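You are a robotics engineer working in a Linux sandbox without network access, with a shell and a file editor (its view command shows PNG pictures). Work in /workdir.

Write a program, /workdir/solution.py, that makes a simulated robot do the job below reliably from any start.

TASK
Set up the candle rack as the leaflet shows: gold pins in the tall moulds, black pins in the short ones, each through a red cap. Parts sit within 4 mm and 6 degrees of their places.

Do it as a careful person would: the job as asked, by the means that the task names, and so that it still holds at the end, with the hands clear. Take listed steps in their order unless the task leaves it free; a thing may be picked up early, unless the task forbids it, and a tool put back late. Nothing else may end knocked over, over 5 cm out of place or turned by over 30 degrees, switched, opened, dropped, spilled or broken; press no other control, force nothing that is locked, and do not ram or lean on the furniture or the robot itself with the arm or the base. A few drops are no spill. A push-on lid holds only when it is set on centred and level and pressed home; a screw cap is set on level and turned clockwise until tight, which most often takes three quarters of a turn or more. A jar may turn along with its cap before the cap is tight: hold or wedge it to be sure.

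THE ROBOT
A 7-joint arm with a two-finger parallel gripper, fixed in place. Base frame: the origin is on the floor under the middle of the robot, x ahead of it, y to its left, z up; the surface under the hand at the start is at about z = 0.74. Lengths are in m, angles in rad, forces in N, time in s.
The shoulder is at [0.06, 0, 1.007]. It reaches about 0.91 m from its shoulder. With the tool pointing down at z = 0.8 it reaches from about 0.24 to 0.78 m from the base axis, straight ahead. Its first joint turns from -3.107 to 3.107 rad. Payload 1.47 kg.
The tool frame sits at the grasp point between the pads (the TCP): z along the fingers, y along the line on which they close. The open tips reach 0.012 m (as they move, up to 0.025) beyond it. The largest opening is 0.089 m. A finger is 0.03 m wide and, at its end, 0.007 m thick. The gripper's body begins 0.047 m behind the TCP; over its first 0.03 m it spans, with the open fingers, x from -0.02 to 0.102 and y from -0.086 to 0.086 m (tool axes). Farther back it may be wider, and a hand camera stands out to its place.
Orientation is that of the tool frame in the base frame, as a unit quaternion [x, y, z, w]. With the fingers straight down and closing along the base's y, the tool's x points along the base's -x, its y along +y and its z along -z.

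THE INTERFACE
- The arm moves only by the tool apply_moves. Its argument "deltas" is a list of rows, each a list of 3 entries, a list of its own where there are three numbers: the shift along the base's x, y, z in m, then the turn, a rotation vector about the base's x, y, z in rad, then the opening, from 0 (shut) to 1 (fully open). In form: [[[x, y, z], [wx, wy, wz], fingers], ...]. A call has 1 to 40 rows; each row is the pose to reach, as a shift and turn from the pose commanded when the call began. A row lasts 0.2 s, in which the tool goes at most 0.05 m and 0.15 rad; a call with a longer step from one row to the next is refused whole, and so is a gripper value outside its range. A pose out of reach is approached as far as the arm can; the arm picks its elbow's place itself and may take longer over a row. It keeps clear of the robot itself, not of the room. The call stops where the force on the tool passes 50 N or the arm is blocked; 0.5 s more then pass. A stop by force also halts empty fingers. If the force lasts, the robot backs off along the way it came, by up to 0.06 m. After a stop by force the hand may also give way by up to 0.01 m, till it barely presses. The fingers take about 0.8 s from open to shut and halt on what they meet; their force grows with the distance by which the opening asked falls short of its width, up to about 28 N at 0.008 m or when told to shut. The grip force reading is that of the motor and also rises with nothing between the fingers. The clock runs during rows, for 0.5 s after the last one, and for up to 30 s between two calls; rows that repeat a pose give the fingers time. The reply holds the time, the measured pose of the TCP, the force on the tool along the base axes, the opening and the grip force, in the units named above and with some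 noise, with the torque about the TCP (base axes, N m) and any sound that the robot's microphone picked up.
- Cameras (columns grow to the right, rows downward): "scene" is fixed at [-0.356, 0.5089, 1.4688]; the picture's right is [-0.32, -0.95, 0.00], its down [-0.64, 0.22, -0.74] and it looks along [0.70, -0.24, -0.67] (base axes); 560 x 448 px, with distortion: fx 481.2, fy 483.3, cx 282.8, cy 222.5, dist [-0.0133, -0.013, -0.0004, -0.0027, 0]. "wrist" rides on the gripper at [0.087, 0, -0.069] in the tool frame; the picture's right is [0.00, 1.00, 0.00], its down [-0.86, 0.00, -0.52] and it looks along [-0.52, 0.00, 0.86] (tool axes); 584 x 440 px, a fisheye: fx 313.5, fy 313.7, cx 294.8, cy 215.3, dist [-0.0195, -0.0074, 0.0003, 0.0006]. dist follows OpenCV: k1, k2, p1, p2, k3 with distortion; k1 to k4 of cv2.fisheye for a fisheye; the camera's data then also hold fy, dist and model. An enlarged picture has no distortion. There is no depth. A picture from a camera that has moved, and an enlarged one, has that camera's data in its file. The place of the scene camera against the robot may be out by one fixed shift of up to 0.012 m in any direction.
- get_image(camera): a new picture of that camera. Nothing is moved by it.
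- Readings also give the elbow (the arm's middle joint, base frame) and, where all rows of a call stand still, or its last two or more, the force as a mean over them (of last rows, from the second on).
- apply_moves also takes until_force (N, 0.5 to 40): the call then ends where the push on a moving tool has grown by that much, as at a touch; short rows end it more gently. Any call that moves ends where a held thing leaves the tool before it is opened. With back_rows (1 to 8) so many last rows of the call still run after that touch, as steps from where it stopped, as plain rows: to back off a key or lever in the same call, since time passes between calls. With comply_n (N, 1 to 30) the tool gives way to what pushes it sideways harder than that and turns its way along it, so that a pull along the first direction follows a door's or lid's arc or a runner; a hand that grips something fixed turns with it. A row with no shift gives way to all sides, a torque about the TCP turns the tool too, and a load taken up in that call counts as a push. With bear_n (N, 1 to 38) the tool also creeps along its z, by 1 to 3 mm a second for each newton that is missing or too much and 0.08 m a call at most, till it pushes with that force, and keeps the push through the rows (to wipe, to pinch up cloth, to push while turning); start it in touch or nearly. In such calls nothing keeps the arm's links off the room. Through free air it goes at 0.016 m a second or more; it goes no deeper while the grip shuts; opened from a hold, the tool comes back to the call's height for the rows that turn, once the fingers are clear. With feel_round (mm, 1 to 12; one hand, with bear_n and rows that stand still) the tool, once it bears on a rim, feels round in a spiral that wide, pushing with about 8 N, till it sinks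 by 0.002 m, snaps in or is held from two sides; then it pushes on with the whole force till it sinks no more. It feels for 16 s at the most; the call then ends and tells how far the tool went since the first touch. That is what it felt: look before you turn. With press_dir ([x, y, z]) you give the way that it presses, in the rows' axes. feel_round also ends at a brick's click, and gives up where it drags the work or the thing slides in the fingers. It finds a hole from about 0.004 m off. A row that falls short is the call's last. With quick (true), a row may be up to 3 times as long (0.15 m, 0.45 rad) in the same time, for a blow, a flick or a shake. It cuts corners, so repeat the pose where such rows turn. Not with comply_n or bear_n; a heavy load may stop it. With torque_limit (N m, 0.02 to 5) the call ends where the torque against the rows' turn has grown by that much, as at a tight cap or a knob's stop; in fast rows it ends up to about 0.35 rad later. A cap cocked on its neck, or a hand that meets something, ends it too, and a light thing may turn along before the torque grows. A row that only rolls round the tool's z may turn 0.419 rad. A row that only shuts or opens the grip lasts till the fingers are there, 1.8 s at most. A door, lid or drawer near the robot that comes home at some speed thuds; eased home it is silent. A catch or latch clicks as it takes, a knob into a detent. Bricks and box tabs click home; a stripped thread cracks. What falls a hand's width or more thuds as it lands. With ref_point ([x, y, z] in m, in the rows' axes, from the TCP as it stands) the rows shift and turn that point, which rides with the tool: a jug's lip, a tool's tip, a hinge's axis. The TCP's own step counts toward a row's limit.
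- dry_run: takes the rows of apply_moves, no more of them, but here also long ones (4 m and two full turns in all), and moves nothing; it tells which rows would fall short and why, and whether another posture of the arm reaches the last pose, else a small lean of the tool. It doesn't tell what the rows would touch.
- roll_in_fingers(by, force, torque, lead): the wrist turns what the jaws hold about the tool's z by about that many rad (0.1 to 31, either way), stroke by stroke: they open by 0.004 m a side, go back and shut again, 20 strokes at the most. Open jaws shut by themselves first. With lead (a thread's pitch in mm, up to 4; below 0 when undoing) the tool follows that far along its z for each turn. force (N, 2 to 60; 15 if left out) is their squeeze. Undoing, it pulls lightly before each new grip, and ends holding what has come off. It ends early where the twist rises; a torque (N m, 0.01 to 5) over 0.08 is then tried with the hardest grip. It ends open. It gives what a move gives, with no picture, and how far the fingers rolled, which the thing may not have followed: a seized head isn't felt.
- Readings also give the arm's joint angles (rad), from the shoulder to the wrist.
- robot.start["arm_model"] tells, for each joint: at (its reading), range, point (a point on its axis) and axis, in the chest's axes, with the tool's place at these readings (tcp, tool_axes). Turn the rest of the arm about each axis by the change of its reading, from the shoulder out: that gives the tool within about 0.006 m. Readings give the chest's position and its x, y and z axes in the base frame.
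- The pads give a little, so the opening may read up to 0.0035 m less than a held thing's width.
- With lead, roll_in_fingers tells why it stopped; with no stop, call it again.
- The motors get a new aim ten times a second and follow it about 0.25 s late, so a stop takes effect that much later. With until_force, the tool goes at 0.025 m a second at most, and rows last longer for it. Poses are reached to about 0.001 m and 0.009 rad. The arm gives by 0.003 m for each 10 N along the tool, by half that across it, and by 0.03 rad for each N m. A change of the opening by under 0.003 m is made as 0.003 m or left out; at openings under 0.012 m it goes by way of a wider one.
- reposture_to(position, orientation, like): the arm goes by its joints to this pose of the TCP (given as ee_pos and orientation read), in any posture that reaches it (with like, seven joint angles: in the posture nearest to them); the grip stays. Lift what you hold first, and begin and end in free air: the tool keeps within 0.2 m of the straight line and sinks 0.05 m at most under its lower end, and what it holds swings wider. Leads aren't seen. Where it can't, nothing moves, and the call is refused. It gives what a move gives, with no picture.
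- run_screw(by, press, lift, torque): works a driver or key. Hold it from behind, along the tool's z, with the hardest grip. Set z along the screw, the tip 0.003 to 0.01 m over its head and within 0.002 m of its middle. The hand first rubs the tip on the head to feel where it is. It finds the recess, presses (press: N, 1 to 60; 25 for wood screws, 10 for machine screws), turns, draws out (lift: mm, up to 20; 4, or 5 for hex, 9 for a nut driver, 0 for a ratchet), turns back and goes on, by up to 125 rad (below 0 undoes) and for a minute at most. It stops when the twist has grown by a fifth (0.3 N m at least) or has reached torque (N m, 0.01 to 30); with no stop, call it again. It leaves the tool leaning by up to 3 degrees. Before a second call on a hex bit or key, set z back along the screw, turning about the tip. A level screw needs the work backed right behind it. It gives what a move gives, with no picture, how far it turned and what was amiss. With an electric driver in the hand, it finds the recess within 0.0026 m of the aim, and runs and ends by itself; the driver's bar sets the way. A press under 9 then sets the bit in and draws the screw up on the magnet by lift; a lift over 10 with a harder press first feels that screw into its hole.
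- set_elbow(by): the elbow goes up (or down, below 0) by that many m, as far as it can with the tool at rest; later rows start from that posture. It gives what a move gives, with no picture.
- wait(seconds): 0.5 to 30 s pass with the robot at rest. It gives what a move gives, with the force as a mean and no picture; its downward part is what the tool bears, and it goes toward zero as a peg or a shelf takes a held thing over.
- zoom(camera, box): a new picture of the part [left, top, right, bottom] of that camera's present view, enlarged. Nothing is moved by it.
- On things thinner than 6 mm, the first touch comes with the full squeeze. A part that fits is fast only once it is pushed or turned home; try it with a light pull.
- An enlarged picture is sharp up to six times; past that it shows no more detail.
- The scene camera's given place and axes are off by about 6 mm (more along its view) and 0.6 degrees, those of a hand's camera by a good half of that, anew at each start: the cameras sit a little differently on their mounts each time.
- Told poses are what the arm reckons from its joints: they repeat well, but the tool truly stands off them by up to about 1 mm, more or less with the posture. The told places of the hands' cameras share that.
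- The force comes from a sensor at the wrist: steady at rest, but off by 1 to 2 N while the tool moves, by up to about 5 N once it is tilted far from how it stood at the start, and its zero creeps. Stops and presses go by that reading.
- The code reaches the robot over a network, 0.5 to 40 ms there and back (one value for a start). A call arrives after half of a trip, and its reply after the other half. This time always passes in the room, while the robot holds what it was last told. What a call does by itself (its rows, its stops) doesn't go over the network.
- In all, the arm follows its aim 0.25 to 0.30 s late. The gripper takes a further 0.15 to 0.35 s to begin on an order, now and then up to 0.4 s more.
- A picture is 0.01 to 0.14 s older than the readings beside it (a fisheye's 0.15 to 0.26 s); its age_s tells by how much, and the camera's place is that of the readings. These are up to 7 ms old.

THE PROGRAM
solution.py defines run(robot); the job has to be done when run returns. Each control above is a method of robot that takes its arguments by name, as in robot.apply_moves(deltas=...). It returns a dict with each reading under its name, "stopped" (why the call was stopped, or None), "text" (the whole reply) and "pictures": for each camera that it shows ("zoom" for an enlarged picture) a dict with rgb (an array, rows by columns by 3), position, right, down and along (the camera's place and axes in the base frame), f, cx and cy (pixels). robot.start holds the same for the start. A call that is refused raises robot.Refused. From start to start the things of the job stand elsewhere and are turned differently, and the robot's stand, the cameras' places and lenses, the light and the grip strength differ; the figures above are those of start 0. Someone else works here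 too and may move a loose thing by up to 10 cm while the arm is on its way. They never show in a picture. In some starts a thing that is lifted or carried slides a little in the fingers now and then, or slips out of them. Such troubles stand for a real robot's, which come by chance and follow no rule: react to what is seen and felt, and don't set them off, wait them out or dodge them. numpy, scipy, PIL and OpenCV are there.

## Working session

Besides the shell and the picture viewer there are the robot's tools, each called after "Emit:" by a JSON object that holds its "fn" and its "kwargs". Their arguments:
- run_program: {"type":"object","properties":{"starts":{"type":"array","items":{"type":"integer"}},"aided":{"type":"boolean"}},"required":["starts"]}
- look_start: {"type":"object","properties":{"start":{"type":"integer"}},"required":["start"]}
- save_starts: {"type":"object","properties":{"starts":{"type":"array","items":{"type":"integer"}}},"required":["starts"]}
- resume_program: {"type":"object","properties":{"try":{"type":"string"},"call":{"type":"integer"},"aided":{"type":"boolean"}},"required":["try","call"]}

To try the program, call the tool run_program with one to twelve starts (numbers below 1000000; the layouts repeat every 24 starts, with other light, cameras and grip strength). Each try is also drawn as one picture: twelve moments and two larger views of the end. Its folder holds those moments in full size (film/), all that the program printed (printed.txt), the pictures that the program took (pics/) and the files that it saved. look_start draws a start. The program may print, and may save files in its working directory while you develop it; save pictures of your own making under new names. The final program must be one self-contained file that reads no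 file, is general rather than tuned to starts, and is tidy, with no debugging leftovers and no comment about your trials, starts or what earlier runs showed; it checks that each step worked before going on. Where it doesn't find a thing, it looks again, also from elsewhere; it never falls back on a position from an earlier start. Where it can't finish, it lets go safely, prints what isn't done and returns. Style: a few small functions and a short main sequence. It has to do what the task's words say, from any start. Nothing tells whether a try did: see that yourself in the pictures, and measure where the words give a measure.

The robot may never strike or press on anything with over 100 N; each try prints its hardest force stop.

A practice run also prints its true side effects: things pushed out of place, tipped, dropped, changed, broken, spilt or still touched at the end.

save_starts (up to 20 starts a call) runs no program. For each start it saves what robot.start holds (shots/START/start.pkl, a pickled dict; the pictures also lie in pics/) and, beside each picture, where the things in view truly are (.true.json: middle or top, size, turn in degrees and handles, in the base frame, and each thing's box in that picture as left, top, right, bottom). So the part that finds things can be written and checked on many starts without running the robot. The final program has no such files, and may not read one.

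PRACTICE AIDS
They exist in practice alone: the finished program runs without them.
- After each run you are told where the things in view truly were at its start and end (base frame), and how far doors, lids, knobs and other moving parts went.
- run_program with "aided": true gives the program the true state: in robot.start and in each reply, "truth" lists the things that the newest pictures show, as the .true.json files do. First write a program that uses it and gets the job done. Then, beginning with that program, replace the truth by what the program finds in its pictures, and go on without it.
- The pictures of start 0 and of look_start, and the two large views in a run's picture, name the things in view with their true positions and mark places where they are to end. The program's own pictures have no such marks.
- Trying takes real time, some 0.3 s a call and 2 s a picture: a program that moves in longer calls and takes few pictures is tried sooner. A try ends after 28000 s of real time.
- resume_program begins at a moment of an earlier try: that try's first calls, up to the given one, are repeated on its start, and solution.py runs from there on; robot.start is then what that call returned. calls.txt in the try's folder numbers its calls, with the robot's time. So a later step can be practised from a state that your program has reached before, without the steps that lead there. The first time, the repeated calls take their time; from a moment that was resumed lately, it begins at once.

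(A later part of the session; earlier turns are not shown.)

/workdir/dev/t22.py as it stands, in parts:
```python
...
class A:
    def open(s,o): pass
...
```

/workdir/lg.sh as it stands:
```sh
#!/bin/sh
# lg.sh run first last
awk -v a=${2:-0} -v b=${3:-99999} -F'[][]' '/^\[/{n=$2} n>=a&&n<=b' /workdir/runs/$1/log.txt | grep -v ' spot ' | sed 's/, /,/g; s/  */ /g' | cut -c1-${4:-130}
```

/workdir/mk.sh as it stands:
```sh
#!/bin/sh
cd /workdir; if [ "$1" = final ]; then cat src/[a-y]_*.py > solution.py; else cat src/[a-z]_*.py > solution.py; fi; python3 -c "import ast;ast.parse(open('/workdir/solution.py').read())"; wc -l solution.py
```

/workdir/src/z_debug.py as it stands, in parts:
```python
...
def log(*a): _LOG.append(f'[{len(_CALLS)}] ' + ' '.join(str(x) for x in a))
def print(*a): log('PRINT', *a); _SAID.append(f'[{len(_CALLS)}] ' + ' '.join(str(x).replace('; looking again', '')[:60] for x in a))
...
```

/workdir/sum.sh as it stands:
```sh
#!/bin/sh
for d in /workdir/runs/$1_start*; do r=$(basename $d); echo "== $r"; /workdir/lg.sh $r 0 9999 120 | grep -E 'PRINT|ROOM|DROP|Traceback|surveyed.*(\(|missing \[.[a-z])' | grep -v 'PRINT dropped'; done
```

Emit:
{"fn": "run_program", "kwargs": {"starts": [0,3,5,8,10,14,17,21], "aided": true}}

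```text
start 0: the program ran to its end; ended at 1246 s after 420 calls; force stops 0; side effects: none; picture: runs/034_start0/film.png
truly, at the start (base frame, m): candle rack middle [0.506, 0.293, 0.775], turned -45.0 degrees; hole plate middle [0.356, 0.171, 0.758], turned -31.0 degrees; tall candle mould middle [0.205, 0.489, 0.795], turned -135.0 degrees; long wick pin middle [0.663, 0.207, 0.805], turned -157.0 degrees; centring cap middle [0.114, 0.483, 0.746], turned -147.0 degrees; tall candle mould middle [0.65, 0.384, 0.795], turned -141.0 degrees; long wick pin middle [0.697, 0.322, 0.805], turned 81.0 degrees; centring cap middle [0.157, 0.637, 0.746], turned -41.0 degrees; tall candle mould middle [0.328, 0.486, 0.795], turned -162.0 degrees; long wick pin middle [0.668, -0.034, 0.805], turned -139.0 degrees; centring cap middle [0.244, 0.326, 0.746], turned -32.0 degrees; short candle mould middle [0.505, 0.492, 0.776], turned -160.0 degrees; short wick pin middle [0.531, 0.029, 0.786], turned -147.0 degrees; centring cap middle [0.585, -0.113, 0.746], turned 111.0 degrees; short candle mould middle [0.438, 0.529, 0.776], turned -65.0 degrees; short wick pin middle [0.494, -0.04, 0.786], turned -10.0 degrees
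truly, at the end (base frame, m): candle rack middle [0.506, 0.293, 0.775], turned -45.0 degrees; hole plate middle [0.505, 0.293, 0.799], turned -45.0 degrees; tall candle mould middle [0.531, 0.319, 0.82], turned 39.0 degrees; long wick pin middle [0.663, 0.207, 0.805], turned -157.0 degrees; centring cap middle [0.114, 0.483, 0.746], turned -147.0 degrees; tall candle mould middle [0.584, 0.267, 0.82], turned -169.0 degrees; long wick pin middle [0.697, 0.322, 0.805], turned 81.0 degrees; centring cap middle [0.157, 0.637, 0.746], turned -41.0 degrees; tall candle mould middle [0.479, 0.372, 0.82], turned -176.0 degrees; long wick pin middle [0.668, -0.034, 0.805], turned -139.0 degrees; centring cap middle [0.244, 0.326, 0.746], turned -32.0 degrees; short candle mould middle [0.53, 0.215, 0.801], turned 43.0 degrees; short wick pin middle [0.531, 0.029, 0.786], turned -147.0 degrees; centring cap middle [0.585, -0.113, 0.746], turned 111.0 degrees; short candle mould middle [0.479, 0.267, 0.801], turned -49.0 degrees; short wick pin middle [0.494, -0.04, 0.786], turned -10.0 degrees
6 said; last ['[418] Not in place: 3 x gold pin, 3 x black pin, 6 x cap'] calls 420 real 944

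start 3: the program ran to its end; ended at 820 s after 308 calls; force stops 0; side effects: none; picture: runs/034_start3/film.png
truly, at the start (base frame, m): candle rack middle [0.471, 0.018, 0.775], turned -99.0 degrees; hole plate middle [0.279, 0.072, 0.758], turned -85.0 degrees; tall candle mould middle [0.636, 0.29, 0.795], turned -172.0 degrees; long wick pin middle [0.463, -0.213, 0.805], turned 51.0 degrees; centring cap middle [0.282, 0.46, 0.746], turned 168.0 degrees; tall candle mould middle [0.535, 0.343, 0.795], turned 157.0 degrees; long wick pin middle [0.359, -0.259, 0.805], turned 143.0 degrees; centring cap middle [0.498, 0.248, 0.746], turned -94.0 degrees; tall candle mould middle [0.463, 0.469, 0.795], turned 112.0 degrees; long wick pin middle [0.555, -0.289, 0.805], turned 151.0 degrees; centring cap middle [0.37, 0.529, 0.746], turned -138.0 degrees; short candle mould middle [0.3, 0.357, 0.776], turned 148.0 degrees; short wick pin middle [0.583, -0.368, 0.786], turned -66.0 degrees; centring cap middle [0.254, -0.269, 0.746], turned -146.0 degrees; short candle mould middle [0.271, 0.538, 0.776], turned 25.0 degrees; short wick pin middle [0.275, -0.146, 0.786], turned -168.0 degrees
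truly, at the end (base frame, m): candle rack middle [0.471, 0.018, 0.775], turned -99.0 degrees; hole plate middle [0.47, 0.018, 0.799], turned -99.0 degrees; tall candle mould middle [0.507, 0.013, 0.82], turned -166.0 degrees; long wick pin middle [0.463, -0.213, 0.805], turned 51.0 degrees; centring cap middle [0.282, 0.46, 0.746], turned 168.0 degrees; tall candle mould middle [0.494, -0.061, 0.82], turned 165.0 degrees; long wick pin middle [0.359, -0.259, 0.805], turned 143.0 degrees; centring cap middle [0.499, 0.242, 0.746], turned -98.0 degrees; tall candle mould middle [0.519, 0.085, 0.82], turned 74.0 degrees; long wick pin middle [0.555, -0.289, 0.805], turned 151.0 degrees; centring cap middle [0.37, 0.529, 0.746], turned -138.0 degrees; short candle mould middle [0.446, 0.098, 0.801], turned 103.0 degrees; short wick pin middle [0.583, -0.368, 0.786], turned -66.0 degrees; centring cap middle [0.254, -0.269, 0.746], turned -146.0 degrees; short candle mould middle [0.434, 0.025, 0.801], turned -45.0 degrees; short wick pin middle [0.275, -0.146, 0.786], turned -168.0 degrees
5 said; last ['[306] Not in place: 3 x gold pin, 3 x black pin, 6 x cap'] calls 308 real 543

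start 5: the program ran to its end; ended at 936 s after 355 calls; force stops 0; side effects: none; picture: runs/034_start5/film.png
truly, at the start (base frame, m): candle rack middle [0.555, -0.221, 0.775], turned -119.0 degrees; hole plate middle [0.333, -0.208, 0.758], turned -92.0 degrees; tall candle mould middle [0.42, -0.025, 0.795], turned -163.0 degrees; long wick pin middle [0.39, -0.494, 0.805], turned -54.0 degrees; centring cap middle [0.612, 0.016, 0.746], turned 156.0 degrees; tall candle mould middle [0.451, 0.199, 0.795], turned 16.0 degrees; long wick pin middle [0.379, -0.408, 0.805], turned 32.0 degrees; centring cap middle [0.519, 0.029, 0.746], turned -19.0 degrees; tall candle mould middle [0.587, 0.193, 0.795], turned -71.0 degrees; long wick pin middle [0.544, -0.556, 0.805], turned -128.0 degrees; centring cap middle [0.293, 0.186, 0.746], turned 25.0 degrees; short candle mould middle [0.304, 0.045, 0.776], turned 139.0 degrees; short wick pin middle [0.365, -0.612, 0.786], turned 123.0 degrees; centring cap middle [0.444, -0.678, 0.746], turned 113.0 degrees; short candle mould middle [0.652, 0.105, 0.776], turned 64.0 degrees; short wick pin middle [0.633, -0.425, 0.786], turned -60.0 degrees
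truly, at the end (base frame, m): candle rack middle [0.555, -0.221, 0.775], turned -119.0 degrees; hole plate middle [0.555, -0.222, 0.799], turned 61.0 degrees; tall candle mould middle [0.552, -0.306, 0.82], turned -63.0 degrees; long wick pin middle [0.39, -0.494, 0.805], turned -54.0 degrees; centring cap middle [0.696, 0.031, 0.746], turned 141.0 degrees; tall candle mould middle [0.624, -0.175, 0.82], turned -27.0 degrees; long wick pin middle [0.379, -0.408, 0.805], turned 32.0 degrees; centring cap middle [0.517, 0.052, 0.746], turned -12.0 degrees; tall candle mould middle [0.588, -0.241, 0.82], turned -63.0 degrees; long wick pin middle [0.544, -0.556, 0.805], turned -128.0 degrees; centring cap middle [0.293, 0.186, 0.746], turned 25.0 degrees; short candle mould middle [0.559, -0.139, 0.801], turned 110.0 degrees; short wick pin middle [0.365, -0.612, 0.786], turned 123.0 degrees; centring cap middle [0.444, -0.678, 0.746], turned 113.0 degrees; short candle mould middle [0.523, -0.205, 0.801], turned 21.0 degrees; short wick pin middle [0.633, -0.425, 0.786], turned -60.0 degrees
5 said; last ['[353] Not in place: 3 x gold pin, 3 x black pin, 6 x cap'] calls 355 real 671

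start 8: the program ran to its end; ended at 1720 s after 538 calls; force stops 0; side effects: none; picture: runs/034_start8/film.png
truly, at the start (base frame, m): candle rack middle [0.506, 0.293, 0.775], turned -45.0 degrees; hole plate middle [0.429, 0.144, 0.758], turned -44.0 degrees; tall candle mould middle [0.267, 0.402, 0.795], turned 145.0 degrees; long wick pin middle [0.618, 0.129, 0.805], turned -55.0 degrees; centring cap middle [0.176, 0.65, 0.746], turned 11.0 degrees; tall candle mould middle [0.383, 0.563, 0.795], turned 82.0 degrees; long wick pin middle [0.754, 0.177, 0.805], turned 90.0 degrees; centring cap middle [0.127, 0.369, 0.746], turned -134.0 degrees; tall candle mould middle [0.237, 0.31, 0.795], turned 79.0 degrees; long wick pin middle [0.739, -0.002, 0.805], turned -30.0 degrees; centring cap middle [0.106, 0.483, 0.746], turned 127.0 degrees; short candle mould middle [0.351, 0.388, 0.776], turned 130.0 degrees; short wick pin middle [0.714, -0.089, 0.786], turned 132.0 degrees; centring cap middle [0.577, 0.41, 0.746], turned 49.0 degrees; short candle mould middle [-0.004, 0.42, 0.776], turned -69.0 degrees; short wick pin middle [0.579, -0.102, 0.786], turned 93.0 degrees
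truly, at the end (base frame, m): candle rack middle [0.506, 0.293, 0.775], turned -45.0 degrees; hole plate middle [0.506, 0.293, 0.799], turned -45.0 degrees; tall candle mould middle [0.48, 0.372, 0.82], turned 71.0 degrees; long wick pin middle [0.618, 0.129, 0.805], turned -55.0 degrees; centring cap middle [0.176, 0.65, 0.746], turned 11.0 degrees; tall candle mould middle [0.585, 0.267, 0.82], turned -124.0 degrees; long wick pin middle [0.754, 0.177, 0.805], turned 90.0 degrees; centring cap middle [0.127, 0.369, 0.746], turned -134.0 degrees; tall candle mould middle [0.533, 0.319, 0.82], turned -66.0 degrees; long wick pin middle [0.739, -0.002, 0.805], turned -30.0 degrees; centring cap middle [0.106, 0.483, 0.746], turned 127.0 degrees; short candle mould middle [0.428, 0.32, 0.801], turned 56.0 degrees; short wick pin middle [0.714, -0.089, 0.786], turned 132.0 degrees; centring cap middle [0.577, 0.41, 0.746], turned 49.0 degrees; short candle mould middle [0.48, 0.267, 0.801], turned -132.0 degrees; short wick pin middle [0.579, -0.102, 0.786], turned 93.0 degrees
8 said; last ['[536] Not in place: 3 x gold pin, 3 x black pin, 6 x cap'] calls 538 real 1304

start 10: the program ran to its end; ended at 1468 s after 460 calls; force stops 0; side effects: wax mould on the floor; picture: runs/034_start10/film.png
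truly, at the start (base frame, m): candle rack middle [0.515, 0.334, 0.775], turned -46.0 degrees; hole plate middle [0.383, 0.194, 0.758], turned -36.0 degrees; tall candle mould middle [0.11, 0.329, 0.795], turned 179.0 degrees; long wick pin middle [0.701, 0.208, 0.805], turned 0.0 degrees; centring cap middle [0.255, 0.5, 0.746], turned 85.0 degrees; tall candle mould middle [0.021, 0.442, 0.795], turned -176.0 degrees; long wick pin middle [0.581, 0.109, 0.805], turned 10.0 degrees; centring cap middle [0.352, 0.465, 0.746], turned 36.0 degrees; tall candle mould middle [0.182, 0.374, 0.795], turned 117.0 degrees; long wick pin middle [0.707, -0.019, 0.805], turned 156.0 degrees; centring cap middle [0.209, 0.6, 0.746], turned 104.0 degrees; short candle mould middle [0.2, 0.27, 0.776], turned -56.0 degrees; short wick pin middle [0.673, -0.106, 0.786], turned -44.0 degrees; centring cap middle [0.742, -0.138, 0.746], turned -33.0 degrees; short candle mould middle [0.297, 0.374, 0.776], turned 124.0 degrees; short wick pin middle [0.839, -0.022, 0.786], turned -112.0 degrees
truly, at the end (base frame, m): candle rack middle [0.515, 0.334, 0.775], turned -46.0 degrees; hole plate middle [0.515, 0.334, 0.799], turned -46.0 degrees; long wick pin middle [0.701, 0.208, 0.805], turned 0.0 degrees; centring cap middle [0.255, 0.5, 0.746], turned 85.0 degrees; tall candle mould middle [0.542, 0.359, 0.82], turned 95.0 degrees; long wick pin middle [0.581, 0.109, 0.805], turned 10.0 degrees; centring cap middle [0.352, 0.465, 0.746], turned 36.0 degrees; tall candle mould middle [0.491, 0.413, 0.82], turned 85.0 degrees; long wick pin middle [0.707, -0.019, 0.805], turned 156.0 degrees; centring cap middle [0.209, 0.6, 0.746], turned 104.0 degrees; short candle mould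 middle [0.2, 0.27, 0.776], turned -56.0 degrees; short wick pin middle [0.673, -0.106, 0.786], turned -44.0 degrees; centring cap middle [0.742, -0.138, 0.746], turned -33.0 degrees; short candle mould middle [0.297, 0.374, 0.776], turned 124.0 degrees; short wick pin middle [0.839, -0.022, 0.786], turned -112.0 degrees; centring cap middle [0.851, 0.089, 0.746], turned -113.0 degrees
5 said; last ['[458] Not in place: 1 x tall mould, 3 x short mould, 3 x gold pin, 3 x black pin'] calls 460 real 1528

start 14: the program ran to its end; ended at 1384 s after 480 calls; force stops 0; side effects: none; picture: runs/034_start14/film.png
truly, at the start (base frame, m): candle rack middle [0.544, 0.252, 0.775], turned -50.0 degrees; hole plate middle [0.416, 0.108, 0.758], turned -42.0 degrees; tall candle mould middle [0.231, 0.586, 0.795], turned 45.0 degrees; long wick pin middle [0.733, 0.044, 0.805], turned 14.0 degrees; centring cap middle [0.337, 0.602, 0.746], turned -40.0 degrees; tall candle mould middle [0.279, 0.235, 0.795], turned 55.0 degrees; long wick pin middle [0.709, 0.156, 0.805], turned -17.0 degrees; centring cap middle [0.499, 0.47, 0.746], turned 55.0 degrees; tall candle mould middle [0.162, 0.35, 0.795], turned 107.0 degrees; long wick pin middle [0.671, 0.019, 0.805], turned 136.0 degrees; centring cap middle [0.133, 0.433, 0.746], turned -120.0 degrees; short candle mould middle [0.21, 0.465, 0.776], turned 142.0 degrees; short wick pin middle [0.636, -0.054, 0.786], turned -65.0 degrees; centring cap middle [0.758, -0.148, 0.746], turned 147.0 degrees; short candle mould middle [0.597, 0.383, 0.776], turned 77.0 degrees; short wick pin middle [0.804, -0.09, 0.786], turned 88.0 degrees
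truly, at the end (base frame, m): candle rack middle [0.544, 0.252, 0.775], turned -50.0 degrees; hole plate middle [0.544, 0.252, 0.799], turned -51.0 degrees; tall candle mould middle [0.62, 0.218, 0.82], turned -122.0 degrees; long wick pin middle [0.733, 0.044, 0.805], turned 14.0 degrees; centring cap middle [0.337, 0.602, 0.746], turned -40.0 degrees; tall candle mould middle [0.574, 0.276, 0.82], turned -52.0 degrees; long wick pin middle [0.709, 0.156, 0.805], turned -17.0 degrees; centring cap middle [0.499, 0.47, 0.746], turned 55.0 degrees; tall candle mould middle [0.526, 0.333, 0.82], turned 72.0 degrees; long wick pin middle [0.671, 0.019, 0.805], turned 136.0 degrees; centring cap middle [0.133, 0.433, 0.746], turned -120.0 degrees; short candle mould middle [0.516, 0.229, 0.801], turned 77.0 degrees; short wick pin middle [0.636, -0.054, 0.786], turned -65.0 degrees; centring cap middle [0.758, -0.148, 0.746], turned 147.0 degrees; short candle mould middle [0.563, 0.171, 0.801], turned -133.0 degrees; short wick pin middle [0.804, -0.09, 0.786], turned 88.0 degrees
7 said; last ['[478] Not in place: 3 x gold pin, 3 x black pin, 6 x cap'] calls 480 real 972

start 17: the program ran to its end; ended at 1048 s after 353 calls; force stops 0; side effects: none; picture: runs/034_start17/film.png
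truly, at the start (base frame, m): candle rack middle [0.557, 0.121, 0.775], turned -88.0 degrees; hole plate middle [0.372, 0.164, 0.758], turned -91.0 degrees; tall candle mould middle [0.531, 0.388, 0.795], turned -143.0 degrees; long wick pin middle [0.678, 0.057, 0.805], turned 165.0 degrees; centring cap middle [0.515, 0.495, 0.746], turned -60.0 degrees; tall candle mould middle [0.623, 0.508, 0.795], turned -68.0 degrees; long wick pin middle [0.463, -0.268, 0.805], turned -160.0 degrees; centring cap middle [0.366, 0.442, 0.746], turned 71.0 degrees; tall candle mould middle [0.644, 0.306, 0.795], turned 30.0 degrees; long wick pin middle [0.528, -0.328, 0.805], turned 44.0 degrees; centring cap middle [0.448, 0.372, 0.746], turned -108.0 degrees; short candle mould middle [0.641, 0.412, 0.776], turned 107.0 degrees; short wick pin middle [0.691, -0.052, 0.786], turned 46.0 degrees; centring cap middle [0.474, -0.1, 0.746], turned -5.0 degrees; short candle mould middle [0.354, 0.337, 0.776], turned 16.0 degrees; short wick pin middle [0.36, -0.234, 0.786], turned -9.0 degrees
truly, at the end (base frame, m): candle rack middle [0.557, 0.121, 0.775], turned -88.0 degrees; hole plate middle [0.558, 0.12, 0.799], turned -88.0 degrees; tall candle mould middle [0.594, 0.195, 0.82], turned -172.0 degrees; long wick pin middle [0.678, 0.057, 0.805], turned 165.0 degrees; centring cap middle [0.515, 0.495, 0.746], turned -60.0 degrees; tall candle mould middle [0.598, 0.047, 0.82], turned 163.0 degrees; long wick pin middle [0.463, -0.268, 0.805], turned -160.0 degrees; centring cap middle [0.366, 0.442, 0.746], turned 71.0 degrees; tall candle mould middle [0.595, 0.122, 0.82], turned 48.0 degrees; long wick pin middle [0.528, -0.328, 0.805], turned 44.0 degrees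; centring cap middle [0.448, 0.372, 0.746], turned -108.0 degrees; short candle mould middle [0.523, 0.045, 0.801], turned 178.0 degrees; short wick pin middle [0.691, -0.052, 0.786], turned 46.0 degrees; centring cap middle [0.474, -0.1, 0.746], turned -5.0 degrees; short candle mould middle [0.52, 0.193, 0.801], turned -12.0 degrees; short wick pin middle [0.36, -0.234, 0.786], turned -9.0 degrees
6 said; last ['[351] Not in place: 3 x gold pin, 3 x black pin, 6 x cap'] calls 353 real 975

start 21: the program ran to its end; ended at 755 s after 276 calls; force stops 0; side effects: none; picture: runs/034_start21/film.png
truly, at the start (base frame, m): candle rack middle [0.515, 0.0, 0.775], turned -90.0 degrees; hole plate middle [0.318, -0.02, 0.758], turned -84.0 degrees; tall candle mould middle [0.591, 0.47, 0.795], turned -58.0 degrees; long wick pin middle [0.532, -0.298, 0.805], turned -171.0 degrees; centring cap middle [0.289, 0.373, 0.746], turned -64.0 degrees; tall candle mould middle [0.384, 0.307, 0.795], turned 164.0 degrees; long wick pin middle [0.406, -0.348, 0.805], turned -66.0 degrees; centring cap middle [0.342, 0.169, 0.746], turned 124.0 degrees; tall candle mould middle [0.573, 0.366, 0.795], turned -79.0 degrees; long wick pin middle [0.495, -0.2, 0.805], turned 81.0 degrees; centring cap middle [0.489, 0.351, 0.746], turned 164.0 degrees; short candle mould middle [0.43, 0.483, 0.776], turned -66.0 degrees; short wick pin middle [0.622, -0.438, 0.786], turned -3.0 degrees; centring cap middle [0.28, -0.388, 0.746], turned -154.0 degrees; short candle mould middle [0.636, 0.164, 0.776], turned 73.0 degrees; short wick pin middle [0.375, -0.449, 0.786], turned 22.0 degrees
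truly, at the end (base frame, m): candle rack middle [0.515, 0.0, 0.775], turned -90.0 degrees; hole plate middle [0.516, 0.001, 0.799], turned 90.0 degrees; tall candle mould middle [0.552, 0.001, 0.82], turned 22.0 degrees; long wick pin middle [0.532, -0.298, 0.805], turned -171.0 degrees; centring cap middle [0.269, 0.386, 0.746], turned -62.0 degrees; tall candle mould middle [0.554, -0.074, 0.82], turned -33.0 degrees; long wick pin middle [0.406, -0.348, 0.805], turned -66.0 degrees; centring cap middle [0.342, 0.169, 0.746], turned 124.0 degrees; tall candle mould middle [0.553, 0.075, 0.82], turned -94.0 degrees; long wick pin middle [0.495, -0.2, 0.805], turned 81.0 degrees; centring cap middle [0.517, 0.369, 0.746], turned 170.0 degrees; short candle mould middle [0.479, -0.073, 0.801], turned -126.0 degrees; short wick pin middle [0.622, -0.438, 0.786], turned -3.0 degrees; centring cap middle [0.28, -0.388, 0.746], turned -154.0 degrees; short candle mould middle [0.478, 0.001, 0.801], turned 58.0 degrees; short wick pin middle [0.375, -0.449, 0.786], turned 22.0 degrees
4 said; last ['[274] Not in place: 3 x gold pin, 3 x black pin, 6 x cap'] calls 276 real 541
```

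```bash
cd /workdir; ./mk.sh final; ./sum.sh 034 | cut -c1-130; python3 - <<'E'
import glob,re,collections
c=collections.defaultdict(list)
for f in sorted(glob.glob('runs/034_start*/log.txt')):
    kind=None;n=0;held=False
    for l in open(f):
        m=re.match(r'\[\d+\] PICK (.*?) at',l)
        if m:
            if kind and n: c[kind].append(n)
            kind=m[1];n=0;held=False
        elif ' held ' in l: held=True
        elif ' lower ' in l and held: n+=1
    if kind and n: c[kind].append(n)
print({k:dict(sorted(collections.Counter(v).items())) for k,v in c.items()})
E
```

```text
1309 solution.py
== 034_start0
[60] DROP tall mould at [206.3,500.0,883.2] axis [-0.05,-0.22,0.98] tilt 13
[89] surveyed; missing [] [('tall mould',1)]
[115] DROP tall mould at [628.8,374.6,917.8] tilt -7
[156] surveyed; missing [] [('tall mould',1),('tall mould',1)]
[246] DROP short mould at [53.1,547.0,872.5] axis [-0.0,0.16,0.99] tilt -9
[312] DROP short mould at [506.1,497.0,872.1] tilt 5
[342] surveyed; missing [] [('short mould',1)]
[418] PRINT Stopped: enough.
[418] PRINT Not in place: 3 x gold pin,3 x black pin,6 x cap
== 034_start10
[56] DROP tall mould at [108.1,323.5,870.0] tilt -6
[183] DROP tall mould at [20.2,441.4,867.2] tilt 0
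[310] surveyed; missing ['tall mould'] []
[333] PRINT no tall mould is to be seen
[458] surveyed; missing ['tall mould'] []
[458] PRINT Stopped: a tall mould could not be put in.
[458] PRINT Not in place: 1 x tall mould,3 x short mould,3 x gold pin,3 x black pin,6 x cap
== 034_start14
[64] DROP tall mould at [286.7,243.9,868.9] axis [-0.17,-0.17,0.97] tilt 14
[94] surveyed; missing [] [('tall mould',1)]
[120] DROP tall mould at [233.5,595.6,872.6] axis [-0.05,-0.19,0.98] tilt 12
[159] surveyed; missing [] [('tall mould',1),('tall mould',1)]
[269] DROP short mould at [211.9,469.5,899.8] axis [-0.04,-0.14,0.99] tilt 9
[299] surveyed; missing [] [('short mould',1)]
[325] DROP short mould at [601.3,385.9,899.2] axis [-0.13,-0.08,0.99] tilt 9
[366] surveyed; missing [] [('short mould',1),('short mould',1)]
[438] DROP short mould at [352.7,434.3,862.4] tilt 7
[478] PRINT Stopped: enough.
[478] PRINT Not in place: 3 x gold pin,3 x black pin,6 x cap
== 034_start17
[98] DROP tall mould at [619.2,503.6,916.1] tilt 1
[129] surveyed; missing [] [('tall mould',1)]
[204] PRINT the short mould slipped out of the fingers
[233] DROP short mould at [641.1,412.3,852.2] tilt -1
[263] surveyed; missing [] [('short mould',1)]
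[309] PRINT the short mould is not where it was
[351] PRINT Stopped: enough.
[351] PRINT Not in place: 3 x gold pin,3 x black pin,6 x cap
== 034_start21
[57] DROP tall mould at [385.3,309.5,919.9] tilt 4
[89] surveyed; missing [] [('tall mould',1)]
[117] DROP tall mould at [559.4,441.6,897.8] axis [0.13,0.13,0.98] tilt -10
[156] surveyed; missing [] [('tall mould',1),('tall mould',1)]
[274] PRINT Stopped: enough.
[274] PRINT Not in place: 3 x gold pin,3 x black pin,6 x cap
== 034_start3
[59] DROP tall mould at [534.5,342.5,905.5] tilt -2
[91] surveyed; missing [] [('tall mould',1)]
[177] DROP short mould at [377.9,246.5,872.5] axis [-0.15,-0.15,0.98] tilt 12
[229] DROP short mould at [410.0,313.0,902.5] tilt 3
[259] surveyed; missing [] [('short mould',1)]
[306] PRINT Stopped: enough.
[306] PRINT Not in place: 3 x gold pin,3 x black pin,6 x cap
== 034_start5
[67] DROP tall mould at [431.4,-23.4,922.9] axis [-0.22,0.01,0.97] tilt 13
[101] surveyed; missing [] [('tall mould',1)]
[130] DROP tall mould at [597.0,196.4,871.0] axis [-0.21,-0.06,0.98] tilt 13
[162] surveyed; missing [] [('tall mould',1)]
[240] DROP short mould at [432.3,76.4,909.5] axis [0.18,0.05,0.98] tilt -11
[293] surveyed; missing [] [('short mould',2)]
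[353] PRINT Stopped: enough.
[353] PRINT Not in place: 3 x gold pin,3 x black pin,6 x cap
== 034_start8
[59] DROP tall mould at [242.3,317.5,911.5] axis [-0.11,-0.18,0.98] tilt 13
[88] surveyed; missing [] [('tall mould',1)]
[118] DROP tall mould at [382.0,559.0,868.6] tilt -5
[158] surveyed; missing [] [('tall mould',1),('tall mould',1)]
[168] PRINT the fingers did not get the tall mould
[210] surveyed; missing [] [('tall mould',1),('tall mould',1)]
[315] DROP short mould at [-4.4,422.3,883.3] tilt 5
[344] surveyed; missing [] [('short mould',1)]
[373] DROP short mould at [305.9,497.0,905.3] axis [-0.08,-0.14,0.99] tilt 9
[412] surveyed; missing [] [('short mould',1),('short mould',1)]
[478] DROP short mould at [312.3,590.0,873.2] tilt 1
[508] surveyed; missing [] [('short mould',1)]
[536] PRINT Stopped: enough.
[536] PRINT Not in place: 3 x gold pin,3 x black pin,6 x cap
{'plate': {1: 7, 3: 1}, 'tall mould': {1: 40}, 'short mould': {1: 37}}
```

```bash
cd /workdir; cp -r src old/src_034; cp solution.py old/final_035.py; awk 'length>120' solution.py | wc -l; grep -nE "truth|open\(['\"]|pickle|DEVELOP|start [0-9]|np\.(save|load)" solution.py; python3 -m pyflakes solution.py 2>&1 | head; grep -n "#" solution.py; tail -14 solution.py
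```

```text
0
python3.13: No module named pyflakes
24:# ---------------------------------------------------------------- geometry
181:# ---------------------------------------------------------------- the kit and the hand
190:    # A mould's closed end is bevelled: its edge shows 2 mm up, and a stub stands in for what lies below.
225:# ---------------------------------------------------------------- vision
385:# For each kind: the mix of red, green and blue in which it outshines the mat, the heights of its plainest
386:# edges above the table (mm), the height at which it rests (mm), and a test of the colour just inside these edges.
514:# ---------------------------------------------------------------- the arm
730:# ---------------------------------------------------------------- what stands where
919:# ---------------------------------------------------------------- choosing a hold
925:        self.width = width * MM      # between the fingers
926:        self.gap = gap * MM          # left beside it when they are open
927:        self.bite = bite * MM        # how far the fingertips reach below its top
928:        self.entry = entry * MM      # how far above its seat it may first meet something
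929:        self.lookout = lookout * MM  # how far above its seat it is held to be eyed
930:        self.slack = slack * MM      # how far short it may seem to stop when it is home
941:# Where along its length a lying part may be held.
943:# Leans of the hand (degrees) at which a part is taken: to be seated, to be turned up, and only to be moved.
1051:# ---------------------------------------------------------------- picking and placing
1053:# Shifts from the measured seat at which a part is tried in turn.
1109:    arm.shut(width - 12 * MM)  # empty fingers that shut all the way would reach down to the table
            return clear_hand(bench)


def run(robot):
    bench = Bench(Arm(robot))
    try:
        bench.arm.unfold()
        views = bench.calibrate()
        bench.find_rack(views)
        bench.survey(views)
        assemble(bench)
        bench.arm.rise(0.1)
    except Trouble as trouble:
        give_up(bench, trouble)
```

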